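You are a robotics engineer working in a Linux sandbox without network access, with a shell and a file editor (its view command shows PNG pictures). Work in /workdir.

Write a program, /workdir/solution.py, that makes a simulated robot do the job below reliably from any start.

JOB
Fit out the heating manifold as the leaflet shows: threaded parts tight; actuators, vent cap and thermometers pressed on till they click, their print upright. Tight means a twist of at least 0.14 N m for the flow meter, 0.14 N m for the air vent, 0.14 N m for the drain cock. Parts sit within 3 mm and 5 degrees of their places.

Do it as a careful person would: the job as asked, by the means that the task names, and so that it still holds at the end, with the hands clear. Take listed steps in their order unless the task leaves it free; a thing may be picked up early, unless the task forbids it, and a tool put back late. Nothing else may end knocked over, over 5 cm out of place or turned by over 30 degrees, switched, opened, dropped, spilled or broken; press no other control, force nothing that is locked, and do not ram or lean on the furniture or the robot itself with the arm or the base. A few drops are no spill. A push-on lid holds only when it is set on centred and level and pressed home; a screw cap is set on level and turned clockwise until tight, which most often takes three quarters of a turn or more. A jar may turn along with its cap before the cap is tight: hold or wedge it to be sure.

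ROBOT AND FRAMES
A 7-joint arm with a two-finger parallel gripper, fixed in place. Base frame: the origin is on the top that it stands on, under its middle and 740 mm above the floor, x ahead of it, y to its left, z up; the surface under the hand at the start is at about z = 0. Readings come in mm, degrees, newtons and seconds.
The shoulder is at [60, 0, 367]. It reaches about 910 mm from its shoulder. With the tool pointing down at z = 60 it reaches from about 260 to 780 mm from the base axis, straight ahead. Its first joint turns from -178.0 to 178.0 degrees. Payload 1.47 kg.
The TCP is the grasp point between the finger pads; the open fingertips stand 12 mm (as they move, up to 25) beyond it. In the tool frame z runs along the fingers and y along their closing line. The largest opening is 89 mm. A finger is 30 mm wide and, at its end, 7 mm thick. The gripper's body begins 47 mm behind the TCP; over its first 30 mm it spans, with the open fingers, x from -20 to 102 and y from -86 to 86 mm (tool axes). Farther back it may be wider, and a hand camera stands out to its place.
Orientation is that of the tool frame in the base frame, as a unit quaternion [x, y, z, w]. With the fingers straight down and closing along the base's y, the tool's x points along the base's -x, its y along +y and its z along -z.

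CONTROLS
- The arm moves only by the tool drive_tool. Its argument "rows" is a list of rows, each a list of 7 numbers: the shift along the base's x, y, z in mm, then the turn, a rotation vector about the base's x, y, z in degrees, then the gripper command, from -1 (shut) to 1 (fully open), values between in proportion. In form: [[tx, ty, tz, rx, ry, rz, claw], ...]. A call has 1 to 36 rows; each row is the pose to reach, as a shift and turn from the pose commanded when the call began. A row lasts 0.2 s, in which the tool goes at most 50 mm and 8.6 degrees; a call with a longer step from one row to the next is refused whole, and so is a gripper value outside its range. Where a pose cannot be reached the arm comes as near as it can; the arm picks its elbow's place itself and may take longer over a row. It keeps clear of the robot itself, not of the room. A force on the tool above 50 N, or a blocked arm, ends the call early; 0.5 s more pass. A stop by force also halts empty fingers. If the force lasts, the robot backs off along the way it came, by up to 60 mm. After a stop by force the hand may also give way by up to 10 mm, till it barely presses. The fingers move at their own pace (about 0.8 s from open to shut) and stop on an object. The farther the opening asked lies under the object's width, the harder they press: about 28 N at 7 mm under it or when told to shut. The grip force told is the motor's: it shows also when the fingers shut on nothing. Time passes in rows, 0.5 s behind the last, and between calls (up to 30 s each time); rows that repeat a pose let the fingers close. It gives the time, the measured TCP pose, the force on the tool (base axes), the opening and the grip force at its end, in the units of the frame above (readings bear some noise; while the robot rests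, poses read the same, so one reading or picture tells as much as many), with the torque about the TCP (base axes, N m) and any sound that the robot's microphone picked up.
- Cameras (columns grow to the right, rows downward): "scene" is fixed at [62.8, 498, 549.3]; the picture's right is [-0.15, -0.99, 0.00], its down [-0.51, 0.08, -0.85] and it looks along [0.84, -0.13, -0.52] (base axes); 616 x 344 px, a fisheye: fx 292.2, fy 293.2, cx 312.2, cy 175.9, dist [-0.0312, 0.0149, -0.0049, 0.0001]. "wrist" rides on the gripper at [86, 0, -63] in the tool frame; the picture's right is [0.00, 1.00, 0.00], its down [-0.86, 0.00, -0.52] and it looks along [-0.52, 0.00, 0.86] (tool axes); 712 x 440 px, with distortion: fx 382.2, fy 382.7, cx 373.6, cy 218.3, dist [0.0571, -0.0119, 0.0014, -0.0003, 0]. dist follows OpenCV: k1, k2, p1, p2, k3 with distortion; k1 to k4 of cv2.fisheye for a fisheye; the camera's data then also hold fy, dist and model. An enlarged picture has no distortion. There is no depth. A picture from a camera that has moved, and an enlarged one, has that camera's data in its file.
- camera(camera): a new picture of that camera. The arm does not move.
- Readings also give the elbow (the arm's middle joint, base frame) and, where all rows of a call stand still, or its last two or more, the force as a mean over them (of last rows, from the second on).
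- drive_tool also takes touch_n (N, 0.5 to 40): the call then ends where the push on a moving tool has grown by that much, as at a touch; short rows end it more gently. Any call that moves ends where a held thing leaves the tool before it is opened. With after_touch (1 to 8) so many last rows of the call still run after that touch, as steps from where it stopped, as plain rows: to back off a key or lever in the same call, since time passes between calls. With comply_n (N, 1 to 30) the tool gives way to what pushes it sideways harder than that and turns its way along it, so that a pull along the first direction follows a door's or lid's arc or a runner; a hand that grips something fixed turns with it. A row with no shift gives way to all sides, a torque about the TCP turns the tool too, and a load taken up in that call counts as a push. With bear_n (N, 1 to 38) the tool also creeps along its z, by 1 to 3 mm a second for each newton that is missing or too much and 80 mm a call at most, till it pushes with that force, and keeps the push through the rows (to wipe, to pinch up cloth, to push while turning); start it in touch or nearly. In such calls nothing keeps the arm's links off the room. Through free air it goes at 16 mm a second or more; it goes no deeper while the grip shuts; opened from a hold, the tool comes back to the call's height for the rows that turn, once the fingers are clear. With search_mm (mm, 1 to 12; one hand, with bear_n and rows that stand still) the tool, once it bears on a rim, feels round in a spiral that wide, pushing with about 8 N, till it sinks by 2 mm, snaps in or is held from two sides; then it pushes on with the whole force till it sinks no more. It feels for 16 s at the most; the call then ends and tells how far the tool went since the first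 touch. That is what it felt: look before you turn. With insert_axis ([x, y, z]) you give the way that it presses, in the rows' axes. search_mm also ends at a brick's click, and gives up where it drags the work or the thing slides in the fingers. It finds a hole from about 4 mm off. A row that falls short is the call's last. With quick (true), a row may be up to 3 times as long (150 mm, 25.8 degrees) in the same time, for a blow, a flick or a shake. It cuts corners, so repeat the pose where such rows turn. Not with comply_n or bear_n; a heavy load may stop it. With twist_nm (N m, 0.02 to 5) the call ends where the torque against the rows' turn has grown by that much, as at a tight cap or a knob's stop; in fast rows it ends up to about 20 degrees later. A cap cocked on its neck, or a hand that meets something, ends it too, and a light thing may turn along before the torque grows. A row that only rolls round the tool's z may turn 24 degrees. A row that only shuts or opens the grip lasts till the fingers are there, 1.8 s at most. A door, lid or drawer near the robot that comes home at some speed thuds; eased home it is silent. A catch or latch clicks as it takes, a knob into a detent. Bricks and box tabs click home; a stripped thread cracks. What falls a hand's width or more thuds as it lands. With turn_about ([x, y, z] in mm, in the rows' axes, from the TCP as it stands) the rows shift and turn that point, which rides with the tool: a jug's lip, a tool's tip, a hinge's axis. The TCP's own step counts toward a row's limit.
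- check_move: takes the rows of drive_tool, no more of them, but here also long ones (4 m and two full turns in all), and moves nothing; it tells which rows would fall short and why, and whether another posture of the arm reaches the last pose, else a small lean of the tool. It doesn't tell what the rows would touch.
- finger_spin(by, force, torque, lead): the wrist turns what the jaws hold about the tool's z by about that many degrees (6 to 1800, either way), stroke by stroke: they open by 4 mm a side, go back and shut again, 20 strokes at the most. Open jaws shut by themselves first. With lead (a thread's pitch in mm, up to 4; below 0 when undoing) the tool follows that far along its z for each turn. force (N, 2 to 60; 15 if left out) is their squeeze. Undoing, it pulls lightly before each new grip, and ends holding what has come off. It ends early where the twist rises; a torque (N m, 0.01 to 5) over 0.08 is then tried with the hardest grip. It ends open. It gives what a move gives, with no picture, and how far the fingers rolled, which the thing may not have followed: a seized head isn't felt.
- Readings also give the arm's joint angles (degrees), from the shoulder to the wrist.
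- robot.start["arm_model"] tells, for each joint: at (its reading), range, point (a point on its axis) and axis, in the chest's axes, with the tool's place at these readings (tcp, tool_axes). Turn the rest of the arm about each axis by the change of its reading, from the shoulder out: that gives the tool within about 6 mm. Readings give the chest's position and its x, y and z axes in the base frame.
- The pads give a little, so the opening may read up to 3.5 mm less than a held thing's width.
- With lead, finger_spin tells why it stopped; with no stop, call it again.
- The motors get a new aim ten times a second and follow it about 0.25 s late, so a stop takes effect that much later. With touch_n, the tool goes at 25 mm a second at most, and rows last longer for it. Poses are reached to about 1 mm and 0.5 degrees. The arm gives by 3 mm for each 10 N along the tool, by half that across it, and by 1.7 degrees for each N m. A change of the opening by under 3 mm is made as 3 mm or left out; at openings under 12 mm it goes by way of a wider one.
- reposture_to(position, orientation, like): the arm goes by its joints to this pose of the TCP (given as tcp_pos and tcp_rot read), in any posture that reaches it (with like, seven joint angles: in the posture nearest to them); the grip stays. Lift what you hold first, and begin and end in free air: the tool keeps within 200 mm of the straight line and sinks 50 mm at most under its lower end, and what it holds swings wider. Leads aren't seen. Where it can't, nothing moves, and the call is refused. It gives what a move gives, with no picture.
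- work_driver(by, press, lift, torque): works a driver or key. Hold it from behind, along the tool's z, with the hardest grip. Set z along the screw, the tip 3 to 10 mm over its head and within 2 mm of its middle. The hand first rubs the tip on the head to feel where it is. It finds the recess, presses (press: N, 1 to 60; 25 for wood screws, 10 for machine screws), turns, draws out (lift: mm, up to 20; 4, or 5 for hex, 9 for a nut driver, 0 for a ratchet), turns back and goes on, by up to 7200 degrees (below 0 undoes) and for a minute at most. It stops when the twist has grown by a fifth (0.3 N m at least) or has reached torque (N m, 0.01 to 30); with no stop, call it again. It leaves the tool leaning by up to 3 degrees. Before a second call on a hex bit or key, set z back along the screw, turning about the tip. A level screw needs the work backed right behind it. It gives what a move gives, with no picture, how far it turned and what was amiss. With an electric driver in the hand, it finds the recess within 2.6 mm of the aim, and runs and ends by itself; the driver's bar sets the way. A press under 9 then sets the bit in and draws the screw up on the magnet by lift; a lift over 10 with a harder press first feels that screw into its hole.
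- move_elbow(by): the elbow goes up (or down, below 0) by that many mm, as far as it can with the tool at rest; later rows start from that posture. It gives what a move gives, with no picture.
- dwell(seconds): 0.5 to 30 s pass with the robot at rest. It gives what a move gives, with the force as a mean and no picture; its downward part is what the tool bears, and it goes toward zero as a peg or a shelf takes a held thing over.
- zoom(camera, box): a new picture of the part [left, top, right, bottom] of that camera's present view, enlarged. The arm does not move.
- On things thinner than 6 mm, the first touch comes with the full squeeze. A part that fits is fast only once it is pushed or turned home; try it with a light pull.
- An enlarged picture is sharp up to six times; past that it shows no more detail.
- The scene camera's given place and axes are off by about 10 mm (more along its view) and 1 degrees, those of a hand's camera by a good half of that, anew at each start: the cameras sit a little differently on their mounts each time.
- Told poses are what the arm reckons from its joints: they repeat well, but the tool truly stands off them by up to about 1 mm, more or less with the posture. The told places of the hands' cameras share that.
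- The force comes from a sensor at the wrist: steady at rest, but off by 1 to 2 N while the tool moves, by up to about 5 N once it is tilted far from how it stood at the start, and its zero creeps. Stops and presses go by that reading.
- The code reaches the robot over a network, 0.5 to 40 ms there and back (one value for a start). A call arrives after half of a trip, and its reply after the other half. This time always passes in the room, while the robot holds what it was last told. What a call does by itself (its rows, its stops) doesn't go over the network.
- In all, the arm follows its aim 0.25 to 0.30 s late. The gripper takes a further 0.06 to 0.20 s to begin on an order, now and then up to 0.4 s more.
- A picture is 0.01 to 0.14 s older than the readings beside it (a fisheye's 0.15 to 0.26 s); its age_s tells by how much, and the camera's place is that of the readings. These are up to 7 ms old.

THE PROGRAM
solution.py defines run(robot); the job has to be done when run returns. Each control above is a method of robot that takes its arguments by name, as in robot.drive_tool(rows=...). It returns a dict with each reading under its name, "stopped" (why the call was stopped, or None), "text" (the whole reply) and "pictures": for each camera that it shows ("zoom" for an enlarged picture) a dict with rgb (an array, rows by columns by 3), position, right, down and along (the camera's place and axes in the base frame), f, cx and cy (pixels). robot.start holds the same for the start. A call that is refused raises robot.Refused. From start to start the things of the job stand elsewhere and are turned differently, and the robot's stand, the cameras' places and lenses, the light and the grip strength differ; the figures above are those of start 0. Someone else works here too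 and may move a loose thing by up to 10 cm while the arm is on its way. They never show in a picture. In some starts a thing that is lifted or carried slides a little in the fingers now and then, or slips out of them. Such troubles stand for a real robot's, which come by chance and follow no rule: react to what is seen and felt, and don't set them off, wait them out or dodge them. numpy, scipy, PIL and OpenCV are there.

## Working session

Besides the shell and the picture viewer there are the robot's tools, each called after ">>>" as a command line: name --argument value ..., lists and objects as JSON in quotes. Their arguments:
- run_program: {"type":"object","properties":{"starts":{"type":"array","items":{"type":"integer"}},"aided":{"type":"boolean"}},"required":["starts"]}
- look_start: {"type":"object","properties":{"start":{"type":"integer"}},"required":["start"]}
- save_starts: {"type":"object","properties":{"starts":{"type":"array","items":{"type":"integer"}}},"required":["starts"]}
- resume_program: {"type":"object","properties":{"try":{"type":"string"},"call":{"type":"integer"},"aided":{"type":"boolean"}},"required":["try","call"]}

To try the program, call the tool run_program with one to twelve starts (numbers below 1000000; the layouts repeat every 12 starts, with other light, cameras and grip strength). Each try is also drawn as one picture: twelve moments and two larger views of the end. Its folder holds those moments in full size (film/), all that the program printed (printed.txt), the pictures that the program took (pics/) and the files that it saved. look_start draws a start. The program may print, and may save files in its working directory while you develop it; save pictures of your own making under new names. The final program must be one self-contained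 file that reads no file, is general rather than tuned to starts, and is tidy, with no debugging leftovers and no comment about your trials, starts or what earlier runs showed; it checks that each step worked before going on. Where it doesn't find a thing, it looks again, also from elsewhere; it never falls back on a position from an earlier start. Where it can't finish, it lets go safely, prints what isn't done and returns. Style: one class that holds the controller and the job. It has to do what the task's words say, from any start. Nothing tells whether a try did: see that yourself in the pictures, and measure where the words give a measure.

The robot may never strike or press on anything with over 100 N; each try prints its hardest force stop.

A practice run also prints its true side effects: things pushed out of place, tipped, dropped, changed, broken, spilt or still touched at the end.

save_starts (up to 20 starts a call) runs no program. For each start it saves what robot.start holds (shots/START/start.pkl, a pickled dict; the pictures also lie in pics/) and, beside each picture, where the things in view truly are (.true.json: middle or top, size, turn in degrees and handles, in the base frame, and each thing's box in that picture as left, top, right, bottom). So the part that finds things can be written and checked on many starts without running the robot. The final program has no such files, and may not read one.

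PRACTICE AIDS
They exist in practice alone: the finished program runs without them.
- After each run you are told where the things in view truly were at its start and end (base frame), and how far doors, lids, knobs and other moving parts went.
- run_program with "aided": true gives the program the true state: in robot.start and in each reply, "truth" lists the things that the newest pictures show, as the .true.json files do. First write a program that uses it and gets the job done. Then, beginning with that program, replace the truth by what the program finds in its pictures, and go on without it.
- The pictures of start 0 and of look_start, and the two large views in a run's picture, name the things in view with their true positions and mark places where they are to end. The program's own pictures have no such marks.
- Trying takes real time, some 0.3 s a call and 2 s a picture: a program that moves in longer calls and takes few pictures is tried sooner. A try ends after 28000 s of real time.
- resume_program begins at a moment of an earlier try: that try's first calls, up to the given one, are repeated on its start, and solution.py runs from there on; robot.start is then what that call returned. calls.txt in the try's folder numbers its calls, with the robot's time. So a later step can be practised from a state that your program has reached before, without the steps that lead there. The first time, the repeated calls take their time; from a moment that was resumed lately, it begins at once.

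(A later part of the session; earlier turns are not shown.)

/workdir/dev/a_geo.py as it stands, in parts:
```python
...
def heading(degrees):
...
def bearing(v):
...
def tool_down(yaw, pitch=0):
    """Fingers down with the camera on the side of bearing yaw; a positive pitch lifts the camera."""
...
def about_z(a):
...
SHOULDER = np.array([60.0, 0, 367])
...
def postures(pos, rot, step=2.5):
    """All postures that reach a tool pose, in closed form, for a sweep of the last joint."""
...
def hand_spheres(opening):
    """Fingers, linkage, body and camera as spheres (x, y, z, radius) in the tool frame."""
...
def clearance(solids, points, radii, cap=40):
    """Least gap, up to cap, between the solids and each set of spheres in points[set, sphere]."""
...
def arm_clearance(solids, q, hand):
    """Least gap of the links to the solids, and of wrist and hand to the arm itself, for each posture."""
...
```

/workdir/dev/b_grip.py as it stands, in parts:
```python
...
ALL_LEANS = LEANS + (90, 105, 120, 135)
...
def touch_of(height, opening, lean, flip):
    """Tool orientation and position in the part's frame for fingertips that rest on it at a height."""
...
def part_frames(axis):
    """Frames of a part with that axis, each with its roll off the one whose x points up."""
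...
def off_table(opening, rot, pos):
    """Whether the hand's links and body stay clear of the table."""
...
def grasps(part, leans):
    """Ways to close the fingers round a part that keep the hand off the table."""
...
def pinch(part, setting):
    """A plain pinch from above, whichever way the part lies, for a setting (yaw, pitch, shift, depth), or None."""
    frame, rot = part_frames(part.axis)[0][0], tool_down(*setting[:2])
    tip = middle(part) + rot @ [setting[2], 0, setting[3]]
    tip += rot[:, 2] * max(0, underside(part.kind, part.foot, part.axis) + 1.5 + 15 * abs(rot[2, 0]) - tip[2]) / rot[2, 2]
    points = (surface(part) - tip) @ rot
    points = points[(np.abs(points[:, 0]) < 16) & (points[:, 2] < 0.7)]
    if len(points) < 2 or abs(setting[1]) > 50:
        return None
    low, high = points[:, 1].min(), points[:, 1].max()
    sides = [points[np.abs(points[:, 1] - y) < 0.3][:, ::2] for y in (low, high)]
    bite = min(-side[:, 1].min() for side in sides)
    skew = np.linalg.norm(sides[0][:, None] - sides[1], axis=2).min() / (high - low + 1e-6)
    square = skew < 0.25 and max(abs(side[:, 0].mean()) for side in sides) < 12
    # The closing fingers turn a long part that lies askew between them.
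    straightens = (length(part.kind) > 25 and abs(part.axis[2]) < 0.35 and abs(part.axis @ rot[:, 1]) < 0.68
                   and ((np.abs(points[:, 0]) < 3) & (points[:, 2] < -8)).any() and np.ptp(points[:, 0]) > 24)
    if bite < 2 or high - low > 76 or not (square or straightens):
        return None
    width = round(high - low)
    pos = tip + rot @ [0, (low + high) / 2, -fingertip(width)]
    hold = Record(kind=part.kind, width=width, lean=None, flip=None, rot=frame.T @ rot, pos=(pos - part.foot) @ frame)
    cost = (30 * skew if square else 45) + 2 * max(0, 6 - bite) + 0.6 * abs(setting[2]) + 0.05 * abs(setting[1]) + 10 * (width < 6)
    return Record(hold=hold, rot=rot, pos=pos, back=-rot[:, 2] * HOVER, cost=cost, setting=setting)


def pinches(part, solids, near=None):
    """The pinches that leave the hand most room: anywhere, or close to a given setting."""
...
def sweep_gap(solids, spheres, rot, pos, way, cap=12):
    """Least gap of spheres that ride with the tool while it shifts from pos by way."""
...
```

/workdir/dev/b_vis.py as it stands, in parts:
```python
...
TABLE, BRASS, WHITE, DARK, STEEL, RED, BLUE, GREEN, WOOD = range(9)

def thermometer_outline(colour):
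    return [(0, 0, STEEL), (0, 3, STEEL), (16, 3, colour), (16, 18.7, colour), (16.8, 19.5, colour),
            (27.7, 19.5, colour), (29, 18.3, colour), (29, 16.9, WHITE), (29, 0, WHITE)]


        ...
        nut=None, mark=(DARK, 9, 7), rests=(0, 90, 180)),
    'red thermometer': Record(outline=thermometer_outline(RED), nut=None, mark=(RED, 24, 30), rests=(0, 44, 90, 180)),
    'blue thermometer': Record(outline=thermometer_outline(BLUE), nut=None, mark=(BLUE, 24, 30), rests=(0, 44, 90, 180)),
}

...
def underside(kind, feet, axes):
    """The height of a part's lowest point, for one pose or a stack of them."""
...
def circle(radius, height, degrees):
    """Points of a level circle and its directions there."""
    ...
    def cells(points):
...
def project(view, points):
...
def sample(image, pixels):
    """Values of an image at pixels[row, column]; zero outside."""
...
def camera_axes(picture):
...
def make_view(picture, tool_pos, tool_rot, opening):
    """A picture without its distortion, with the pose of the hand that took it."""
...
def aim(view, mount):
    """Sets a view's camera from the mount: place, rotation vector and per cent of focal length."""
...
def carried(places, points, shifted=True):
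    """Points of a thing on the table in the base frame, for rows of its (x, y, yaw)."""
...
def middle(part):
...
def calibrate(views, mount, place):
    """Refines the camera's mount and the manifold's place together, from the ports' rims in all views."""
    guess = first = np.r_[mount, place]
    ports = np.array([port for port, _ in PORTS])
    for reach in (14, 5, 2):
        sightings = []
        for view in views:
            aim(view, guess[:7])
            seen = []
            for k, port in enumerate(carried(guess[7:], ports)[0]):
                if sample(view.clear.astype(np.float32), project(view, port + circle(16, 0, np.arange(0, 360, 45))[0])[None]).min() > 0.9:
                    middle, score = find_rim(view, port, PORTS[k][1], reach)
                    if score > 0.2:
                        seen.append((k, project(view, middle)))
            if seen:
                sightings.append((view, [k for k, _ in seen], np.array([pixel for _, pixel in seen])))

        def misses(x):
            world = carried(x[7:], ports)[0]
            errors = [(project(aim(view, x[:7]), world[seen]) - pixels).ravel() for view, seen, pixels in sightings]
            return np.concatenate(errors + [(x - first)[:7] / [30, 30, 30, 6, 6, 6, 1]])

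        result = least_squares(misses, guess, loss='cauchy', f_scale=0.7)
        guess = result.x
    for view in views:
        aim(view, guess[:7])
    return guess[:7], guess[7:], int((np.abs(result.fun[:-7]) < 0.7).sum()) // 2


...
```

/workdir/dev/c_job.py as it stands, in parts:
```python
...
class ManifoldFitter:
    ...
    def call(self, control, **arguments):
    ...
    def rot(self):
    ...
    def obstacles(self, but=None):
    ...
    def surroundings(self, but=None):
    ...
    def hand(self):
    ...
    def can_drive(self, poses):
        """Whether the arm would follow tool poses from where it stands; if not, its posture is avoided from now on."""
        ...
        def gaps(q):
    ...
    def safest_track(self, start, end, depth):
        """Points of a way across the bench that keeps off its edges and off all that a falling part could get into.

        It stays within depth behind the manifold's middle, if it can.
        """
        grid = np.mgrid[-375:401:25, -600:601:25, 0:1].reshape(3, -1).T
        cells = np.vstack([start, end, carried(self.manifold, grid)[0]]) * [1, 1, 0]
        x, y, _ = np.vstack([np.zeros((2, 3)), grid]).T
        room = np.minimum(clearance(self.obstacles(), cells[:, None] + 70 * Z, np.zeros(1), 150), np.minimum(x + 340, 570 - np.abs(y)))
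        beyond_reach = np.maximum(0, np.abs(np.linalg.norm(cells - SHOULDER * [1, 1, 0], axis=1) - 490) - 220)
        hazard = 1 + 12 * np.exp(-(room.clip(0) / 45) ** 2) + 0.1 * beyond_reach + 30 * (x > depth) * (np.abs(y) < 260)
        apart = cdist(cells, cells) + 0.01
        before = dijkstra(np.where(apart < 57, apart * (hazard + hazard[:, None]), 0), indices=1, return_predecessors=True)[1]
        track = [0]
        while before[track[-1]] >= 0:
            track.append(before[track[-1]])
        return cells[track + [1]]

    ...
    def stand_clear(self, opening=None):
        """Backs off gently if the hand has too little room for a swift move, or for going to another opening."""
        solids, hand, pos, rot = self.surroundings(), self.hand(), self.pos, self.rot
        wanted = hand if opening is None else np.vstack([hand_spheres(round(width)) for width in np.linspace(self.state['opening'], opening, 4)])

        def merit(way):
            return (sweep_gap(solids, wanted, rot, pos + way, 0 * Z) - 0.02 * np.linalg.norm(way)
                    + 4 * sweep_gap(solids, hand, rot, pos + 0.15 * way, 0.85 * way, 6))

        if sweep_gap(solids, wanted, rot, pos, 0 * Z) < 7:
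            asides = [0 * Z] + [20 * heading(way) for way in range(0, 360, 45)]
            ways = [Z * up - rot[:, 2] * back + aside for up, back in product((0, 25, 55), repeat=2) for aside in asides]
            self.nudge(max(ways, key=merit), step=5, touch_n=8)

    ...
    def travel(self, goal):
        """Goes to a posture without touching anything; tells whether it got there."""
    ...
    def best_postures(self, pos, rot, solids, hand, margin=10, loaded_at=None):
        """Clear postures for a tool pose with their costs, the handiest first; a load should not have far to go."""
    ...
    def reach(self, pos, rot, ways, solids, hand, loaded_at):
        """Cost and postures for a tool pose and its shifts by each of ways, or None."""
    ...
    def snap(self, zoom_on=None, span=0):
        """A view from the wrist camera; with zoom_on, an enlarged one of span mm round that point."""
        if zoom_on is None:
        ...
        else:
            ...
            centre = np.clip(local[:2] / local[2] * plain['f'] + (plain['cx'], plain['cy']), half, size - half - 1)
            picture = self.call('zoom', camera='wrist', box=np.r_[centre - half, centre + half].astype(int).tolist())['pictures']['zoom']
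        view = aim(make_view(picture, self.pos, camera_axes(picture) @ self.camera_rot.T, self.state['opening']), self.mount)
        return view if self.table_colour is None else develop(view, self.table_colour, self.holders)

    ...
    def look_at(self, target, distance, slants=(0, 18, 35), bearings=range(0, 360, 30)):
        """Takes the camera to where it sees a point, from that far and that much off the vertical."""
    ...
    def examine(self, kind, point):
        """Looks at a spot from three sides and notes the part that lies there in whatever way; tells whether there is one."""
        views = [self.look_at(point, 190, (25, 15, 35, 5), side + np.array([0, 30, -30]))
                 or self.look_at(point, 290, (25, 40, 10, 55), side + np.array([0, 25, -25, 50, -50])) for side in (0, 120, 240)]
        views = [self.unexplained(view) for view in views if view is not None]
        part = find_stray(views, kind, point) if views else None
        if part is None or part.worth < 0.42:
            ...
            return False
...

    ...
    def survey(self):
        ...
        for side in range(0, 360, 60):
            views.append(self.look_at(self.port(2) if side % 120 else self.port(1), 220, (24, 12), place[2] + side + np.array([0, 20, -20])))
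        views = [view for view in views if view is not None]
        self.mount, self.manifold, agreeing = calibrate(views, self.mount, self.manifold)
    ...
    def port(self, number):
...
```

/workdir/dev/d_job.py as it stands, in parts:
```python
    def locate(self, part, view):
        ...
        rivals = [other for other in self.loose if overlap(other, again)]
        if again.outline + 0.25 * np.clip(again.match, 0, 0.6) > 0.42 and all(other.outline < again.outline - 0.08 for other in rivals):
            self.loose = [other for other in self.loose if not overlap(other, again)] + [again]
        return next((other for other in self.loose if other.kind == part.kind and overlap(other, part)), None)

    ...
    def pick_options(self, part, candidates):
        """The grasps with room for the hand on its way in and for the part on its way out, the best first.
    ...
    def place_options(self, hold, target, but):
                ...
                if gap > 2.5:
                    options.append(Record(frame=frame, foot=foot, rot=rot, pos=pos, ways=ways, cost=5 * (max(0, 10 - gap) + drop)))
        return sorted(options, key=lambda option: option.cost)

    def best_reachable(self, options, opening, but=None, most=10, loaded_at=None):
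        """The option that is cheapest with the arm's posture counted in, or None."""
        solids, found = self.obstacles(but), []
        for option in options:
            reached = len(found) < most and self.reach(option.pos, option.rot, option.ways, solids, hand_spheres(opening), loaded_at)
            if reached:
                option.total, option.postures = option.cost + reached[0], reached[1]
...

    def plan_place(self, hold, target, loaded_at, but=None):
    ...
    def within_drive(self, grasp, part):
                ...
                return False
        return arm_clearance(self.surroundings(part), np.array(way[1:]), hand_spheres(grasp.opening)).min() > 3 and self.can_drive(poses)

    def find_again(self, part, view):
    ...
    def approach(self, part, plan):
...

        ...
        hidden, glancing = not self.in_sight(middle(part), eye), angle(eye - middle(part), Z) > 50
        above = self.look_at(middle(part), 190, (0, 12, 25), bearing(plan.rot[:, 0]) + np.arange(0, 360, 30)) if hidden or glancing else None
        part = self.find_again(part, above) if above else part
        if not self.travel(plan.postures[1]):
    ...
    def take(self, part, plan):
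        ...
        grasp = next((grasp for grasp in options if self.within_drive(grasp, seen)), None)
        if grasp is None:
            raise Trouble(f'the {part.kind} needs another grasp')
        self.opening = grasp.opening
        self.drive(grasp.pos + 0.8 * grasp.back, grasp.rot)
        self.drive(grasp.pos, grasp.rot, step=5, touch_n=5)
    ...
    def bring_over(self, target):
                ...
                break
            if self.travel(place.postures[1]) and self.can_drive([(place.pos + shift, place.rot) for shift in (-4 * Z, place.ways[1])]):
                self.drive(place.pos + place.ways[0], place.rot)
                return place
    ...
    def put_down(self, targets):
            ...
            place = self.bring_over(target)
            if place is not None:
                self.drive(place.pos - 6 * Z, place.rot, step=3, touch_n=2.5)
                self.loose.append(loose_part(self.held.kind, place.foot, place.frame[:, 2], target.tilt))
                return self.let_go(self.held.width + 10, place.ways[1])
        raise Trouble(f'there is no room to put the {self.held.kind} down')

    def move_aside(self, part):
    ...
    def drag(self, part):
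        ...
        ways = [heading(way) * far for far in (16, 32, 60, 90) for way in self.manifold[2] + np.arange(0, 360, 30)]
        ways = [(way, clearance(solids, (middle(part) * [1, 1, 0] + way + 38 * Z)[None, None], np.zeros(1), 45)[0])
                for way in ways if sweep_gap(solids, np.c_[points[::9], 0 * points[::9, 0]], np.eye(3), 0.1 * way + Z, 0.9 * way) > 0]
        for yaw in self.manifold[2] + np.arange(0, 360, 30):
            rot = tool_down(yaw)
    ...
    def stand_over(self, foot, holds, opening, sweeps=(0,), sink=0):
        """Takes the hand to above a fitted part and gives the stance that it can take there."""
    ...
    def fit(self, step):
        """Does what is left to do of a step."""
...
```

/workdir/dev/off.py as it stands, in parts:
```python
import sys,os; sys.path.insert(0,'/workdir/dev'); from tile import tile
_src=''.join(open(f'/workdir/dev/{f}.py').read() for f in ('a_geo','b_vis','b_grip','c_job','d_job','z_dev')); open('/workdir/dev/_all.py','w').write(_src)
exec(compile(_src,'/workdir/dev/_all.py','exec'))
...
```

```bash
cd /workdir && cp -r dev dev_bak_040 2>/dev/null; awk 'length>120 && length<=130 {print substr(FILENAME,5,5)":"FNR": "$0}' dev/a_geo.py dev/b_vis.py dev/b_grip.py dev/c_job.py dev/d_job.py | sed 's/:  */: /2' 
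```

```text
a_geo:83: FOREARM_SPHERES = np.array([[-55, 0, 45, 60], [-77, 0, 110, 48], [-77, 0, 170, 46], [-77, 0, 225, 48], [-77, 0, 280, 54]])
a_geo:84: WRIST_SPHERES = np.array([[0, 28, 0, 44], [0, -28, 0, 44], [-38, 0, 0, 44], [-76, 0, 5, 43], [-76, 0, 45, 42], [-76, 0, 80, 41]])
b_vis:48:     'blue thermometer': Record(outline=thermometer_outline(BLUE), nut=None, mark=(BLUE, 24, 30), rests=(0, 44, 90, 180)),
b_vis:144:     bare = ((np.hypot(tones[..., 1], tones[..., 2]) < 0.17) & (np.abs(tones[..., 0]) < 0.55)).astype(np.float32)[..., None]
b_vis:253:                                    for back, half, inner, outer in stations for x in (half, -half) for y in (inner, outer)]))
b_vis:364:     face = [(-96.5 * (1 - share), y, 265 * share, WHITE) for share in (0.02, 0.1, 0.25, 0.5) for y in range(-204, 205, 24)]
b_vis:376:                      + patch((-66, 66), range(-80, 81, 16), 0, TABLE) + patch(range(-48, 49, 16), (-101, 101), 0, TABLE))
b_vis:495:                           spot, spread * np.array([1, 1, 3 * bool(tilt % 180)]), 4 + (spread > 1), int(60 * spread ** 1.7))
b_vis:571:     mark = cells[sum(np.sqrt(sample(image, project(view, cells)[None])[0]) for image, view in zip(blurred, views)).argmax()]
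b_vis:587:             row, fit = climb(edges, np.r_[row[:3], unit(row[3:])], spread * np.array([1, 1, 1, 0.05, 0.05, 0.05]), 4, 120)
b_vis:661:         dark, light = (sample(image, project(view, centre + guesses[:, None, :3] + points @ about_z(np.radians(-guesses[:, 3]))))
b_gri:42:     return Record(lean=lean, rot=tilt @ tool_down(180 * flip), pos=Z * height + tilt @ [-15 * bool(lean), 0, fingertip(opening)])
b_gri:91:     tip += rot[:, 2] * max(0, underside(part.kind, part.foot, part.axis) + 1.5 + 15 * abs(rot[2, 0]) - tip[2]) / rot[2, 2]
b_gri:119:         return 8 * sweep_gap(solids, hand_spheres(grasp.hold.width + 6), grasp.rot, grasp.pos, grasp.back / 2, 5) - grasp.cost
b_gri:124:                        for depth in (-11, -3, 6, 14)), key=merit) for yaw in range(0, 360, 45) for pitch in (0, 20, -20)]
c_job:145:         return np.min([arm_clearance(solids, q, hand)] + [3 * np.abs(q - barred).max(1) - 20 for barred in self.barred], 0)
c_job:148:         """A test for straight joint moves on the way to goal; the margin shrinks next to a start or a goal with less room."""
c_job:175:         before = dijkstra(np.where(apart < 57, apart * (hazard + hazard[:, None]), 0), indices=1, return_predecessors=True)[1]
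c_job:196:             choices = [follow(q, pos + Z * (height - lowest(hand, rot, pos)), rot) for height in (22, 36, 54, 80, 115, 155)]
c_job:228:         trees = [[[end]] + [[end, q] for q in (lifted(end, 60), lifted(end, 0, 50), lifted(end, 40, 90)) if free(end, q)]
c_job:281:             ways = [Z * up - rot[:, 2] * back + aside for up, back in product((0, 25, 55), repeat=2) for aside in asides]
c_job:337:         view = aim(make_view(picture, self.pos, camera_axes(picture) @ self.camera_rot.T, self.state['opening']), self.mount)
c_job:407:         """Looks at a spot from three sides and notes the part that lies there in whatever way; tells whether there is one."""
c_job:409:                  or self.look_at(point, 290, (25, 40, 10, 55), side + np.array([0, 25, -25, 50, -50])) for side in (0, 120, 240)]
c_job:475:         return [holder[:3] for holder in self.holders] + list(carried(self.manifold, np.array([[0, 85, 15], [0, -85, 15]]))[0])
c_job:483:                 pos, rot = SHOULDER * [1, 1, 0] + heading(direction) * radius + Z * 400, tool_down(direction - 90, pitch)
d_job:30:             gaps = {extra: sweep_gap(solids, hand_spheres(width + extra), grasp.rot, grasp.pos, grasp.back) for extra in (12, 6)}
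d_job:38:                 gap, up = max(((sweep_gap(solids, loaded, grasp.rot, start, way, 6), way) for way in (Z * HOVER, grasp.back)),
d_job:48:                                 and sweep_gap(solids, loaded, grasp.rot, grasp.pos + aside + share * up, 0 * Z, 20) > 16), 1)
d_job:62:             if rot[2, 2] < -0.1 and drop < (0.5 if hold.lean is not None else 12) and off_table(hold.width + 10, rot, pos):
d_job:86:             families.setdefault(id(grasp) if grasp.hold.lean is None else (grasp.hold.lean, grasp.hold.flip), []).append(grasp)
d_job:89:             place = grasp and (self.plan_place(grasp.hold, target, grasp.postures[2], part) if target else Record(total=0))
d_job:116:                 yield Record(poses=[(frame, foot) for foot, axis in rests for frame, _ in part_frames(axis)], rise=45, tilt=tilt)
d_job:125:         way, poses = [self.joints], [(grasp.pos + shift, grasp.rot) for shift in (0.8 * grasp.back, 0 * Z, grasp.ways[1])]
d_job:225:             options = self.pick_options(part, pinches(part, self.obstacles(but=part)) if tilts else grasps(part, ALL_LEANS))
d_job:235:         """Sets the fingertips on a part that cannot be gripped and draws it into the open; tells whether there was a way."""
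d_job:294:             plans = [(part, self.plan_pick(part, self.pick_options(part, grasps(part, LEANS)), target)) for part in parts]
d_job:298:             near = [other for other in self.loose if 0 < min(np.linalg.norm(other.foot - part.foot) for part in parts) < 110]
d_job:343:         """Starts the held part in its port and lets go of it; as it may have slid, the port is felt for to either side."""
d_job:400:                         found.append(Record(cost=cost + 5 * max(0, 10 - gap), above=way[-1], pos=pos, rot=rot, sweep=sweep,
d_job:426:         stance = self.stand_over(foot, [touch_of(fit.top, fit.straddle, *lean) for lean in leans], fit.straddle, sink=sink)
d_job:457:         """The twist that the part between the fingers bears when it is turned on gently, up to a little more than tight."""
d_job:472:         """Grips a fitted part, turns it and lets go of it with no side load left; tells whether the turn was stopped."""
```

```bash
cd /workdir && cat > dev/wrap.py <<'E'
"""Wraps lines over 120 columns inside brackets; the AST must stay the same."""
import ast,io,sys,tokenize
FILES=['a_geo','b_vis','b_grip','c_job','d_job']
def once(src):
    lines=src.split('\n'); stack=[]; cands={}
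    toks=list(tokenize.generate_tokens(io.StringIO(src).readline))
    for prev,t in zip([toks[0]]+toks,toks):
        r,c=t.start
        if stack and len(lines[r-1])>120 and prev.end[0]==r and t.type not in (tokenize.NL,tokenize.NEWLINE):
            rank={'for':0,'if':0.3,'or':0.3,'and':0.4,'+':0.8,'else':0.5}.get(t.string, 0.6 if prev.string==',' else None)
            if t.string=='+' and prev.string in '(,[': rank=None
            ind=stack[-1]+1
            if rank is not None and c<=121 and c>ind+12 and ind+len(lines[r-1])-c<=120:
                cands.setdefault(r,[]).append((len(stack)+rank+abs(c-85)/60,c,ind))
        if t.type==tokenize.OP and t.string in '([{': stack.append(c)
        if t.type==tokenize.OP and t.string in ')]}': stack.pop()
    for r in sorted(cands,reverse=True):
        _,c,ind=min(cands[r]); l=lines[r-1]
        lines[r-1:r]=[l[:c].rstrip(),' '*ind+l[c:]]
    return '\n'.join(lines)
for f in FILES:
    p=f'/workdir/dev/{f}.py'; s=open(p).read(); head='class A:\n' if f=='d_job' else ''
    n=once(head+s); assert ast.dump(ast.parse(n))==ast.dump(ast.parse(head+s))
    open(p,'w').write(n[len(head):])
E
python3 - <<'E'
def rep(f,*pairs):
    p=f'/workdir/dev/{f}.py'; s=open(p).read()
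    for a,b in pairs:
        assert s.count(a)==1,(f,a,s.count(a)); s=s.replace(a,b)
    open(p,'w').write(s)
rep('b_vis',("""                if sample(view.clear.astype(np.float32), project(view, port + circle(16, 0, np.arange(0, 360, 45))[0])[None]).min() > 0.9:
""","""                around = project(view, port + circle(16, 0, np.arange(0, 360, 45))[0])
                if sample(view.clear.astype(np.float32), around[None]).min() > 0.9:
"""),
("""    bare = ((np.hypot(tones[..., 1], tones[..., 2]) < 0.17) & (np.abs(tones[..., 0]) < 0.55)).astype(np.float32)[..., None]
""","""    bare = (np.hypot(tones[..., 1], tones[..., 2]) < 0.17) & (np.abs(tones[..., 0]) < 0.55)
    bare = bare.astype(np.float32)[..., None]
"""),
("""        dark, light = (sample(image, project(view, centre + guesses[:, None, :3] + points @ about_z(np.radians(-guesses[:, 3]))))
                       for points in (inked, blank))
""","""        middles, turns = centre + guesses[:, None, :3], about_z(np.radians(-guesses[:, 3]))
        dark, light = (sample(image, project(view, middles + points @ turns)) for points in (inked, blank))
"""),
("""    'red thermometer': Record(outline=thermometer_outline(RED), nut=None, mark=(RED, 24, 30), rests=(0, 44, 90, 180)),
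    'blue thermometer': Record(outline=thermometer_outline(BLUE), nut=None, mark=(BLUE, 24, 30), rests=(0, 44, 90, 180)),
""","""    'red thermometer': thermometer(RED),
    'blue thermometer': thermometer(BLUE),
"""),
("""def thermometer_outline(colour):
    return [(0, 0, STEEL), (0, 3, STEEL), (16, 3, colour), (16, 18.7, colour), (16.8, 19.5, colour),
            (27.7, 19.5, colour), (29, 18.3, colour), (29, 16.9, WHITE), (29, 0, WHITE)]
""","""def thermometer(colour):
    return Record(
        outline=[(0, 0, STEEL), (0, 3, STEEL), (16, 3, colour), (16, 18.7, colour), (16.8, 19.5, colour),
                 (27.7, 19.5, colour), (29, 18.3, colour), (29, 16.9, WHITE), (29, 0, WHITE)],
        nut=None, mark=(colour, 24, 30), rests=(0, 44, 90, 180))
"""))
rep('b_grip',("""    cost = (30 * skew if square else 45) + 2 * max(0, 6 - bite) + 0.6 * abs(setting[2]) + 0.05 * abs(setting[1]) + 10 * (width < 6)
""","""    cost = (30 * skew if square else 45) + 2 * max(0, 6 - bite) + 10 * (width < 6)
    cost += 0.6 * abs(setting[2]) + 0.05 * abs(setting[1])
"""),
("""    tip += rot[:, 2] * max(0, underside(part.kind, part.foot, part.axis) + 1.5 + 15 * abs(rot[2, 0]) - tip[2]) / rot[2, 2]
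""","""    floor = underside(part.kind, part.foot, part.axis) + 1.5 + 15 * abs(rot[2, 0])
    tip += rot[:, 2] * max(0, floor - tip[2]) / rot[2, 2]
"""),
("""        return 8 * sweep_gap(solids, hand_spheres(grasp.hold.width + 6), grasp.rot, grasp.pos, grasp.back / 2, 5) - grasp.cost
""","""        hand = hand_spheres(grasp.hold.width + 6)
        return 8 * sweep_gap(solids, hand, grasp.rot, grasp.pos, grasp.back / 2, 5) - grasp.cost
"""))
rep('c_job',('"""A test for straight joint moves on the way to goal; the margin shrinks next to a start or a goal with less room."""','"""A test for straight joint moves on the way to goal; the margin shrinks next to an end with less room."""'),
('"""Looks at a spot from three sides and notes the part that lies there in whatever way; tells whether there is one."""','"""Looks at a spot from three sides and notes the part there, however it lies; tells whether there is one."""'),
("""        room = np.minimum(clearance(self.obstacles(), cells[:, None] + 70 * Z, np.zeros(1), 150), np.minimum(x + 340, 570 - np.abs(y)))
""","""        room = clearance(self.obstacles(), cells[:, None] + 70 * Z, np.zeros(1), 150)
        room = np.min([room, x + 340, 570 - np.abs(y)], 0)
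"""),
("""        before = dijkstra(np.where(apart < 57, apart * (hazard + hazard[:, None]), 0), indices=1, return_predecessors=True)[1]
""","""        links = np.where(apart < 57, apart * (hazard + hazard[:, None]), 0)
        before = dijkstra(links, indices=1, return_predecessors=True)[1]
"""),
("""        wanted = hand if opening is None else np.vstack([hand_spheres(round(width)) for width in np.linspace(self.state['opening'], opening, 4)])
""","""        widths = [] if opening is None else np.linspace(self.state['opening'], opening, 4)
        wanted = np.vstack([hand] + [hand_spheres(round(width)) for width in widths])
"""),
("""            picture = self.call('zoom', camera='wrist', box=np.r_[centre - half, centre + half].astype(int).tolist())['pictures']['zoom']
        view = aim(make_view(picture, self.pos, camera_axes(picture) @ self.camera_rot.T, self.state['opening']), self.mount)
""","""            frame = np.r_[centre - half, centre + half].astype(int).tolist()
            picture = self.call('zoom', camera='wrist', box=frame)['pictures']['zoom']
        tool_rot = camera_axes(picture) @ self.camera_rot.T
        view = aim(make_view(picture, self.pos, tool_rot, self.state['opening']), self.mount)
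"""),
("""        return [holder[:3] for holder in self.holders] + list(carried(self.manifold, np.array([[0, 85, 15], [0, -85, 15]]))[0])
""","""        channel = carried(self.manifold, np.array([[0, 85, 15], [0, -85, 15]]))[0]
        return [holder[:3] for holder in self.holders] + list(channel)
"""),
("""                pos, rot = SHOULDER * [1, 1, 0] + heading(direction) * radius + Z * 400, tool_down(direction - 90, pitch)
                if place is None and any(self.travel(q) for _, q in self.best_postures(pos, rot, self.obstacles(), self.hand())[:3]):
""","""                if place is not None:
                    break
                pos = SHOULDER * [1, 1, 0] + heading(direction) * radius + Z * 400
                ranked = self.best_postures(pos, tool_down(direction - 90, pitch), self.obstacles(), self.hand())
                if any(self.travel(q) for _, q in ranked[:3]):
"""),
("""            views.append(self.look_at(self.port(2) if side % 120 else self.port(1), 220, (24, 12), place[2] + side + np.array([0, 20, -20])))
""","""            bearings = place[2] + side + np.array([0, 20, -20])
            views.append(self.look_at(self.port(2 if side % 120 else 1), 220, (24, 12), bearings))
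"""),
("""        views = [self.look_at(point, 190, (25, 15, 35, 5), side + np.array([0, 30, -30]))
                 or self.look_at(point, 290, (25, 40, 10, 55), side + np.array([0, 25, -25, 50, -50])) for side in (0, 120, 240)]
""","""        views = [self.look_at(point, 190, (25, 15, 35, 5), side + np.array([0, 30, -30]))
                 or self.look_at(point, 290, (25, 40, 10, 55), side + np.array([0, 25, -25, 50, -50]))
                 for side in (0, 120, 240)]
"""))
rep('d_job',("""        if again.outline + 0.25 * np.clip(again.match, 0, 0.6) > 0.42 and all(other.outline < again.outline - 0.08 for other in rivals):
""","""        if (again.outline + 0.25 * np.clip(again.match, 0, 0.6) > 0.42
                and all(other.outline < again.outline - 0.08 for other in rivals)):
"""),
("""            if rot[2, 2] < -0.1 and drop < (0.5 if hold.lean is not None else 12) and off_table(hold.width + 10, rot, pos):
""","""            if rot[2, 2] < -0.1 and drop < (12 if hold.lean is None else 0.5) and off_table(hold.width + 10, rot, pos):
"""),
("""                    options.append(Record(frame=frame, foot=foot, rot=rot, pos=pos, ways=ways, cost=5 * (max(0, 10 - gap) + drop)))
""","""                    cost = 5 * (max(0, 10 - gap) + drop)
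                    options.append(Record(frame=frame, foot=foot, rot=rot, pos=pos, ways=ways, cost=cost))
"""),
("""        solids, found = self.obstacles(but), []
        for option in options:
            reached = len(found) < most and self.reach(option.pos, option.rot, option.ways, solids, hand_spheres(opening), loaded_at)
""","""        solids, hand, found = self.obstacles(but), hand_spheres(opening), []
        for option in options:
            reached = len(found) < most and self.reach(option.pos, option.rot, option.ways, solids, hand, loaded_at)
"""),
("""            families.setdefault(id(grasp) if grasp.hold.lean is None else (grasp.hold.lean, grasp.hold.flip), []).append(grasp)
""","""            key = id(grasp) if grasp.hold.lean is None else (grasp.hold.lean, grasp.hold.flip)
            families.setdefault(key, []).append(grasp)
"""),
("""            place = grasp and (self.plan_place(grasp.hold, target, grasp.postures[2], part) if target else Record(total=0))
""","""            if grasp is None:
                continue
            place = self.plan_place(grasp.hold, target, grasp.postures[2], part) if target else Record(total=0)
"""),
("""                yield Record(poses=[(frame, foot) for foot, axis in rests for frame, _ in part_frames(axis)], rise=45, tilt=tilt)
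""","""                poses = [(frame, foot) for foot, axis in rests for frame, _ in part_frames(axis)]
                yield Record(poses=poses, rise=45, tilt=tilt)
"""),
("""        way, poses = [self.joints], [(grasp.pos + shift, grasp.rot) for shift in (0.8 * grasp.back, 0 * Z, grasp.ways[1])]
""","""        poses = [(grasp.pos + shift, grasp.rot) for shift in (0.8 * grasp.back, 0 * Z, grasp.ways[1])]
        way = [self.joints]
"""),
("""        return arm_clearance(self.surroundings(part), np.array(way[1:]), hand_spheres(grasp.opening)).min() > 3 and self.can_drive(poses)
""","""        gaps = arm_clearance(self.surroundings(part), np.array(way[1:]), hand_spheres(grasp.opening))
        return gaps.min() > 3 and self.can_drive(poses)
"""),
("""        above = self.look_at(middle(part), 190, (0, 12, 25), bearing(plan.rot[:, 0]) + np.arange(0, 360, 30)) if hidden or glancing else None
""","""        above = self.look_at(middle(part), 190, (0, 12, 25)) if hidden or glancing else None
"""),
("""            if self.travel(place.postures[1]) and self.can_drive([(place.pos + shift, place.rot) for shift in (-4 * Z, place.ways[1])]):
""","""            poses = [(place.pos + shift, place.rot) for shift in (-4 * Z, place.ways[1])]
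            if self.travel(place.postures[1]) and self.can_drive(poses):
"""),
("""            options = self.pick_options(part, pinches(part, self.obstacles(but=part)) if tilts else grasps(part, ALL_LEANS))
""","""            candidates = pinches(part, self.obstacles(but=part)) if tilts else grasps(part, ALL_LEANS)
            options = self.pick_options(part, candidates)
"""),
('"""Sets the fingertips on a part that cannot be gripped and draws it into the open; tells whether there was a way."""','"""Draws a part that cannot be gripped into the open with the fingertips; tells whether there was a way."""'),
("""        ways = [(way, clearance(solids, (middle(part) * [1, 1, 0] + way + 38 * Z)[None, None], np.zeros(1), 45)[0])
                for way in ways if sweep_gap(solids, np.c_[points[::9], 0 * points[::9, 0]], np.eye(3), 0.1 * way + Z, 0.9 * way) > 0]
""","""        dots = np.c_[points, np.zeros(len(points))][::9]
        ways = [(way, clearance(solids, (middle(part) * [1, 1, 0] + way + 38 * Z)[None, None], np.zeros(1), 45)[0])
                for way in ways if sweep_gap(solids, dots, np.eye(3), 0.1 * way + Z, 0.9 * way) > 0]
"""),
('"""Starts the held part in its port and lets go of it; as it may have slid, the port is felt for to either side."""','"""Starts the held part in its port and lets go; as it may have slid, the port is felt for to either side."""'),
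("""        stance = self.stand_over(foot, [touch_of(fit.top, fit.straddle, *lean) for lean in leans], fit.straddle, sink=sink)
""","""        touches = [touch_of(fit.top, fit.straddle, *lean) for lean in leans]
        stance = self.stand_over(foot, touches, fit.straddle, sink=sink)
"""),
('"""The twist that the part between the fingers bears when it is turned on gently, up to a little more than tight."""','"""The twist that the part between the fingers bears when turned on gently, up to a little more than tight."""'),
('"""Grips a fitted part, turns it and lets go of it with no side load left; tells whether the turn was stopped."""','"""Grips a fitted part, turns it and lets go with no side load left; tells whether the turn was stopped."""'),
("""                        found.append(Record(cost=cost + 5 * max(0, 10 - gap), above=way[-1], pos=pos, rot=rot, sweep=sweep,
                                            hold=hold, poses=poses))
""","""                        found.append(Record(cost=cost + 5 * max(0, 10 - gap), above=way[-1], pos=pos, rot=rot,
                                            sweep=sweep, poses=poses))
"""))
E
grep -n "stance.hold" dev/d_job.py; python3 dev/wrap.py; ./final; awk 'length>120 {print FILENAME":"FNR": "$0}' dev/a_geo.py dev/b_vis.py dev/b_grip.py dev/c_job.py dev/d_job.py; cp -r dev /tmp/dev_wrapped; for f in a_geo b_vis b_grip c_job d_job; do diff dev_bak_040/$f.py dev/$f.py; done | grep "^>" | grep -A1 -E "^> .{0,200}(,|[^:)\]])$" | grep -E "^> {20,}" | head -30 | cut -c1-125
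```

```text
>                             [-77, 0, 225, 48], [-77, 0, 280, 54]])
>                           [-76, 0, 45, 42], [-76, 0, 80, 41]])
>                                    for back, half, inner, outer in stations
>                           spot, spread * np.array([1, 1, 3 * bool(tilt % 180)]),
>                           4 + (spread > 1), int(60 * spread ** 1.7))
>                              spread * np.array([1, 1, 1, 0.05, 0.05, 0.05]), 4, 120)
>                     for aside in asides]
>                                for way in (Z * HOVER, grasp.back)),
>                                 and sweep_gap(solids, loaded, grasp.rot,
>                                               grasp.pos + aside + share * up, 0 * Z, 20) > 16), 1)
>                      for part in parts]
>                     if 0 < min(np.linalg.norm(other.foot - part.foot) for part in parts) < 110]
>                         found.append(Record(cost=cost + 5 * max(0, 10 - gap), above=way[-1], pos=pos, rot=rot,
>                                             sweep=sweep, poses=poses))
```

```bash
cd /workdir && ./final && cp solution.py final_v1.py && md5sum solution.py && grep -n -i "truth\|pickle\|open(\|import " solution.py | head -20
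```

```text
fbfaa1ee71a793ad4b23555ac664748d  solution.py
7:from functools import lru_cache
8:from itertools import chain, product
9:from types import SimpleNamespace as Record
11:import cv2
12:import numpy as np
13:from scipy.optimize import least_squares
14:from scipy.sparse.csgraph import dijkstra
15:from scipy.spatial.distance import cdist
16:from scipy.spatial.transform import Rotation
```

>>> run_program --starts '[100,102,103,104,105]' --aided false

```text
start 100: the program ran to its end; ended at 1694 s after 1110 calls; force stops 1, the hardest at 52 N; side effects: none; picture: runs/041_start100/film.png
truly, at the start (base frame, mm): lock ring middle [374.0, 563.0, 7.0], turned 87.0 degrees; valve insert middle [215.0, -259.0, 15.0], turned -55.0 degrees; lock ring middle [161.0, 531.0, 7.0], turned -127.0 degrees; valve insert middle [408.0, -6.0, 15.0], turned -171.0 degrees; lock ring middle [285.0, 392.0, 7.0], turned -3.0 degrees; valve insert middle [517.0, -204.0, 15.0], turned 146.0 degrees; flow meter middle [14.0, 472.0, 11.0], turned 5.0 degrees; valve actuator middle [448.0, -125.0, 20.0], turned 14.0 degrees; flow meter middle [161.0, 618.0, 11.0], turned -92.0 degrees; valve actuator middle [141.0, -255.0, 20.0], turned -123.0 degrees; flow meter middle [383.0, 390.0, 11.0], turned 125.0 degrees; valve actuator middle [348.0, -211.0, 27.0], turned -95.0 degrees; red thermometer middle [376.0, 118.0, 15.0], turned -105.0 degrees; blue thermometer middle [335.0, -6.0, 15.0], turned 6.0 degrees; air vent middle [123.0, 369.0, 17.0], turned 121.0 degrees; vent cap middle [419.0, 668.0, 7.0], turned -50.0 degrees
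truly, at the end (base frame, mm): lock ring middle [314.0, 260.0, 83.0], turned 70.0 degrees; lock ring middle [314.0, 140.0, 83.0], turned -174.0 degrees; lock ring middle [313.0, 200.0, 83.0], turned -33.0 degrees; flow meter middle [314.0, 200.0, 90.0], turned 154.0 degrees; valve actuator middle [218.0, 140.0, 89.0], turned 120.0 degrees; flow meter middle [314.0, 140.0, 90.0], turned 71.0 degrees; valve actuator middle [218.0, 260.0, 89.0], turned 45.0 degrees; flow meter middle [314.0, 260.0, 90.0], turned 103.0 degrees; valve actuator middle [218.0, 200.0, 89.0], turned -5.0 degrees; red thermometer middle [314.0, 320.0, 73.0], turned -89.0 degrees; blue thermometer middle [218.0, 320.0, 73.0], turned -90.0 degrees; air vent middle [314.0, 80.0, 91.0], turned -93.0 degrees; vent cap middle [314.0, 80.0, 121.0], turned 145.0 degrees; drain cock middle [218.0, 80.0, 87.0], turned -46.0 degrees; leaflet middle [555.0, 194.0, 133.0], turned -85.0 degrees; meter holder middle [286.0, 535.0, 6.0], turned -90.0 degrees
setback: the fingers did not get round the valve insert
setback: the valve insert needs another grasp
setback: the valve insert needs another grasp
17 of 17 parts fitted and checked

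start 102: the program ran to its end; ended at 1722 s after 1141 calls; force stops 0; side effects: none; picture: runs/041_start102/film.png
truly, at the start (base frame, mm): lock ring middle [29.0, 527.0, 7.0], turned 146.0 degrees; valve insert middle [405.0, 112.0, 15.0], turned -107.0 degrees; lock ring middle [344.0, 620.0, 7.0], turned 128.0 degrees; valve insert middle [399.0, -68.0, 15.0], turned -40.0 degrees; lock ring middle [171.0, 453.0, 7.0], turned -33.0 degrees; valve insert middle [414.0, 54.0, 15.0], turned 57.0 degrees; flow meter middle [372.0, 331.0, 11.0], turned 90.0 degrees; valve actuator middle [388.0, 194.0, 20.0], turned -142.0 degrees; flow meter middle [124.0, 239.0, 11.0], turned 104.0 degrees; valve actuator middle [121.0, -332.0, 20.0], turned 94.0 degrees; flow meter middle [283.0, 622.0, 11.0], turned 102.0 degrees; valve actuator middle [327.0, -246.0, 20.0], turned 0.0 degrees; red thermometer middle [333.0, -103.0, 15.0], turned 107.0 degrees; blue thermometer middle [28.0, -193.0, 15.0], turned 124.0 degrees; air vent middle [30.0, 329.0, 17.0], turned 162.0 degrees; vent cap middle [221.0, 620.0, 7.0], turned 102.0 degrees
truly, at the end (base frame, mm): lock ring middle [314.0, 150.0, 83.0], turned 85.0 degrees; lock ring middle [314.0, 210.0, 83.0], turned 104.0 degrees; lock ring middle [314.0, 90.0, 83.0], turned -96.0 degrees; flow meter middle [314.0, 150.0, 90.0], turned 71.0 degrees; valve actuator middle [218.0, 150.0, 89.0], turned 152.0 degrees; flow meter middle [314.0, 90.0, 90.0], turned 76.0 degrees; valve actuator middle [218.0, 210.0, 89.0], turned 134.0 degrees; flow meter middle [314.0, 210.0, 90.0], turned 70.0 degrees; valve actuator middle [218.0, 90.0, 89.0], turned 75.0 degrees; red thermometer middle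 [314.0, 270.0, 73.0], turned -89.0 degrees; blue thermometer middle [218.0, 270.0, 73.0], turned -91.0 degrees; air vent middle [314.0, 30.0, 91.0], turned 13.0 degrees; vent cap middle [314.0, 30.0, 121.0], turned 30.0 degrees; drain cock middle [218.0, 30.0, 87.0], turned -79.0 degrees; meter holder middle [286.0, 485.0, 6.0], turned -90.0 degrees; leaflet middle [559.0, 99.0, 133.0], turned -90.0 degrees
setback: the fingers did not get round the lock ring
setback: the lock ring is not where it was
17 of 17 parts fitted and checked

start 103: the program ran to its end; ended at 1746 s after 1143 calls; force stops 0; side effects: none; picture: runs/041_start103/film.png
truly, at the start (base frame, mm): lock ring middle [349.0, 271.0, 7.0], turned -166.0 degrees; valve insert middle [384.0, -117.0, 15.0], turned 134.0 degrees; lock ring middle [481.0, 516.0, 7.0], turned 6.0 degrees; valve insert middle [250.0, -324.0, 15.0], turned 31.0 degrees; lock ring middle [94.0, 600.0, 7.0], turned 149.0 degrees; valve insert middle [533.0, -203.0, 15.0], turned 35.0 degrees; flow meter middle [428.0, 336.0, 11.0], turned -100.0 degrees; valve actuator middle [385.0, -52.0, 20.0], turned 57.0 degrees; flow meter middle [453.0, 441.0, 11.0], turned -164.0 degrees; valve actuator middle [403.0, 129.0, 20.0], turned -126.0 degrees; flow meter middle [4.0, 337.0, 11.0], turned 66.0 degrees; valve actuator middle [377.0, -362.0, 20.0], turned 91.0 degrees; red thermometer middle [383.0, -282.0, 15.0], turned -144.0 degrees; blue thermometer middle [407.0, -184.0, 15.0], turned -86.0 degrees; air vent middle [266.0, 316.0, 17.0], turned -128.0 degrees; vent cap middle [157.0, 571.0, 7.0], turned -9.0 degrees
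truly, at the end (base frame, mm): lock ring middle [314.0, 40.0, 83.0], turned -178.0 degrees; lock ring middle [314.0, 161.0, 83.0], turned -9.0 degrees; lock ring middle [314.0, 100.0, 83.0], turned 106.0 degrees; flow meter middle [314.0, 40.0, 90.0], turned 69.0 degrees; valve actuator middle [218.0, 100.0, 89.0], turned 89.0 degrees; flow meter middle [314.0, 160.0, 90.0], turned 55.0 degrees; valve actuator middle [218.0, 40.0, 89.0], turned 107.0 degrees; flow meter middle [314.0, 100.0, 90.0], turned 64.0 degrees; valve actuator middle [218.0, 160.0, 89.0], turned 117.0 degrees; red thermometer middle [314.0, 220.0, 73.0], turned -89.0 degrees; blue thermometer middle [218.0, 220.0, 73.0], turned -89.0 degrees; air vent middle [314.0, -20.0, 91.0], turned -107.0 degrees; vent cap middle [314.0, -20.0, 121.0], turned -97.0 degrees; drain cock middle [218.0, -20.0, 87.0], turned -51.0 degrees; meter holder middle [286.0, 435.0, 6.0], turned -90.0 degrees; leaflet middle [558.0, 59.0, 133.0], turned -91.0 degrees
17 of 17 parts fitted and checked

start 104: the program ran to its end; ended at 3247 s after 2093 calls; force stops 2, the hardest at 54 N; side effects: none; picture: runs/041_start104/film.png
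truly, at the start (base frame, mm): lock ring middle [130.0, 544.0, 7.0], turned 24.0 degrees; valve insert middle [219.0, 133.0, 15.0], turned 157.0 degrees; lock ring middle [180.0, 673.0, 7.0], turned 56.0 degrees; valve insert middle [170.0, -313.0, 15.0], turned -78.0 degrees; lock ring middle [340.0, 311.0, 7.0], turned -101.0 degrees; valve insert middle [411.0, -145.0, 15.0], turned -16.0 degrees; flow meter middle [340.0, 438.0, 11.0], turned -101.0 degrees; valve actuator middle [350.0, -60.0, 20.0], turned 45.0 degrees; flow meter middle [126.0, 330.0, 11.0], turned -91.0 degrees; valve actuator middle [282.0, -94.0, 20.0], turned -82.0 degrees; flow meter middle [358.0, 215.0, 11.0], turned 134.0 degrees; valve actuator middle [375.0, -230.0, 20.0], turned 93.0 degrees; red thermometer middle [325.0, 120.0, 15.0], turned -154.0 degrees; blue thermometer middle [280.0, -252.0, 15.0], turned 19.0 degrees; air vent middle [66.0, 580.0, 17.0], turned -92.0 degrees; vent cap middle [68.0, 270.0, 7.0], turned -161.0 degrees
truly, at the end (base frame, mm): lock ring middle [264.0, 150.0, 83.0], turned -9.0 degrees; lock ring middle [264.0, 211.0, 83.0], turned 11.0 degrees; valve insert middle [168.0, 150.0, 72.0], turned 163.0 degrees; lock ring middle [264.0, 91.0, 83.0], turned -114.0 degrees; flow meter middle [264.0, 90.0, 90.0], turned 56.0 degrees; valve actuator middle [168.0, 210.0, 89.0], turned -121.0 degrees; flow meter middle [264.0, 210.0, 90.0], turned 145.0 degrees; valve actuator middle [387.0, -320.0, 27.0], turned 81.0 degrees; flow meter middle [264.0, 150.0, 90.0], turned 55.0 degrees; valve actuator middle [168.0, 90.0, 89.0], turned 45.0 degrees; red thermometer middle [264.0, 270.0, 73.0], turned -90.0 degrees; blue thermometer middle [168.0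, 270.0, 73.0], turned -89.0 degrees; air vent middle [264.0, 30.0, 91.0], turned -54.0 degrees; vent cap middle [264.0, 30.0, 121.0], turned 133.0 degrees; leaflet middle [508.0, 150.0, 133.0], turned -90.0 degrees; meter holder middle [236.0, 485.0, 6.0], turned -90.0 degrees
setback: the valve insert needs another grasp
setback: the valve insert needs another grasp
setback: the valve insert needs another grasp
setback: the valve insert needs another grasp
setback: the valve insert is not where it was
setback: the valve insert is not where it was
setback: the valve insert is not where it was
setback: the valve insert is caught on something
setback: the valve insert is not where it was
setback: the valve insert is not where it was
setback: the valve insert is not where it was
setback: the valve insert needs another grasp
setback: the hand cannot get at the actuator
not done: actuator at port 7: the hand cannot get at the actuator
16 of 17 parts fitted and checked

start 105: the program ran to its end; ended at 1762 s after 1153 calls; force stops 1, the hardest at 52 N; side effects: none; picture: runs/041_start105/film.png
truly, at the start (base frame, mm): lock ring middle [283.0, 683.0, 7.0], turned 89.0 degrees; valve insert middle [349.0, 237.0, 15.0], turned -59.0 degrees; lock ring middle [387.0, 659.0, 7.0], turned 5.0 degrees; valve insert middle [412.0, -74.0, 15.0], turned 61.0 degrees; lock ring middle [12.0, 463.0, 7.0], turned 40.0 degrees; valve insert middle [14.0, -155.0, 15.0], turned -60.0 degrees; flow meter middle [8.0, 407.0, 11.0], turned 7.0 degrees; valve actuator middle [307.0, -242.0, 20.0], turned 120.0 degrees; flow meter middle [173.0, 671.0, 11.0], turned 23.0 degrees; valve actuator middle [395.0, -135.0, 20.0], turned -168.0 degrees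; flow meter middle [407.0, 375.0, 11.0], turned 88.0 degrees; valve actuator middle [212.0, -268.0, 20.0], turned -146.0 degrees; red thermometer middle [334.0, -14.0, 15.0], turned 149.0 degrees; blue thermometer middle [318.0, -119.0, 15.0], turned -37.0 degrees; air vent middle [422.0, 466.0, 17.0], turned 94.0 degrees; vent cap middle [283.0, 727.0, 7.0], turned -33.0 degrees
truly, at the end (base frame, mm): lock ring middle [314.0, 201.0, 83.0], turned -44.0 degrees; lock ring middle [314.0, 261.0, 83.0], turned 94.0 degrees; lock ring middle [314.0, 140.0, 83.0], turned -39.0 degrees; flow meter middle [314.0, 140.0, 90.0], turned 71.0 degrees; valve actuator middle [218.0, 200.0, 89.0], turned 120.0 degrees; flow meter middle [314.0, 260.0, 90.0], turned 116.0 degrees; valve actuator middle [218.0, 260.0, 89.0], turned 119.0 degrees; flow meter middle [314.0, 200.0, 90.0], turned 117.0 degrees; valve actuator middle [218.0, 140.0, 89.0], turned 105.0 degrees; red thermometer middle [314.0, 320.0, 73.0], turned -90.0 degrees; blue thermometer middle [218.0, 320.0, 73.0], turned -90.0 degrees; air vent middle [314.0, 80.0, 91.0], turned -62.0 degrees; vent cap middle [314.0, 80.0, 121.0], turned -151.0 degrees; drain cock middle [218.0, 80.0, 87.0], turned 73.0 degrees; meter holder middle [286.0, 535.0, 6.0], turned -90.0 degrees; leaflet middle [542.0, 98.0, 133.0], turned -89.0 degrees
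17 of 17 parts fitted and checked
```

```bash
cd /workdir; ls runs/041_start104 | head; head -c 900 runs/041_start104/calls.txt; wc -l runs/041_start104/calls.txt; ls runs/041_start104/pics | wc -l
```

```text
calls.txt
film
film.png
pics
printed.txt
solution.py
1 0.9 s drive_tool
2 6.5 s reposture_to
3 6.5 s camera
4 9.8 s reposture_to
5 9.8 s camera
6 12.6 s reposture_to
7 12.6 s camera
8 14.9 s reposture_to
9 14.9 s camera
10 17.7 s reposture_to
11 17.7 s camera
12 21.8 s reposture_to
13 21.8 s camera
14 22.9 s reposture_to
15 22.9 s camera
16 25.1 s reposture_to
17 25.1 s camera
18 26.8 s reposture_to
19 26.8 s camera
20 32.5 s reposture_to
21 32.5 s camera
22 33.6 s reposture_to
23 33.6 s camera
24 65.0 s drive_tool
25 66.6 s reposture_to
26 66.6 s camera
27 69.4 s reposture_to
28 71.3 s reposture_to
29 73.1 s dwell
30 86.8 s drive_tool
31 88.9 s reposture_to
32 91.0 s reposture_to
33 91.0 s camera
34 93.7 s reposture_to
35 95.7 s reposture_to
36 97.4 s dwell
37 110.2 s drive_tool
38 112.3 s reposture_to
39 114.3 s reposture_to
40 114.3 s camera
41 117.1 s reposture_to
42 119.1 s reposture_to
43 120.8 s dwell
44 124.3 s reposture_to
45 124.2087 runs/041_start104/calls.txt
624
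```

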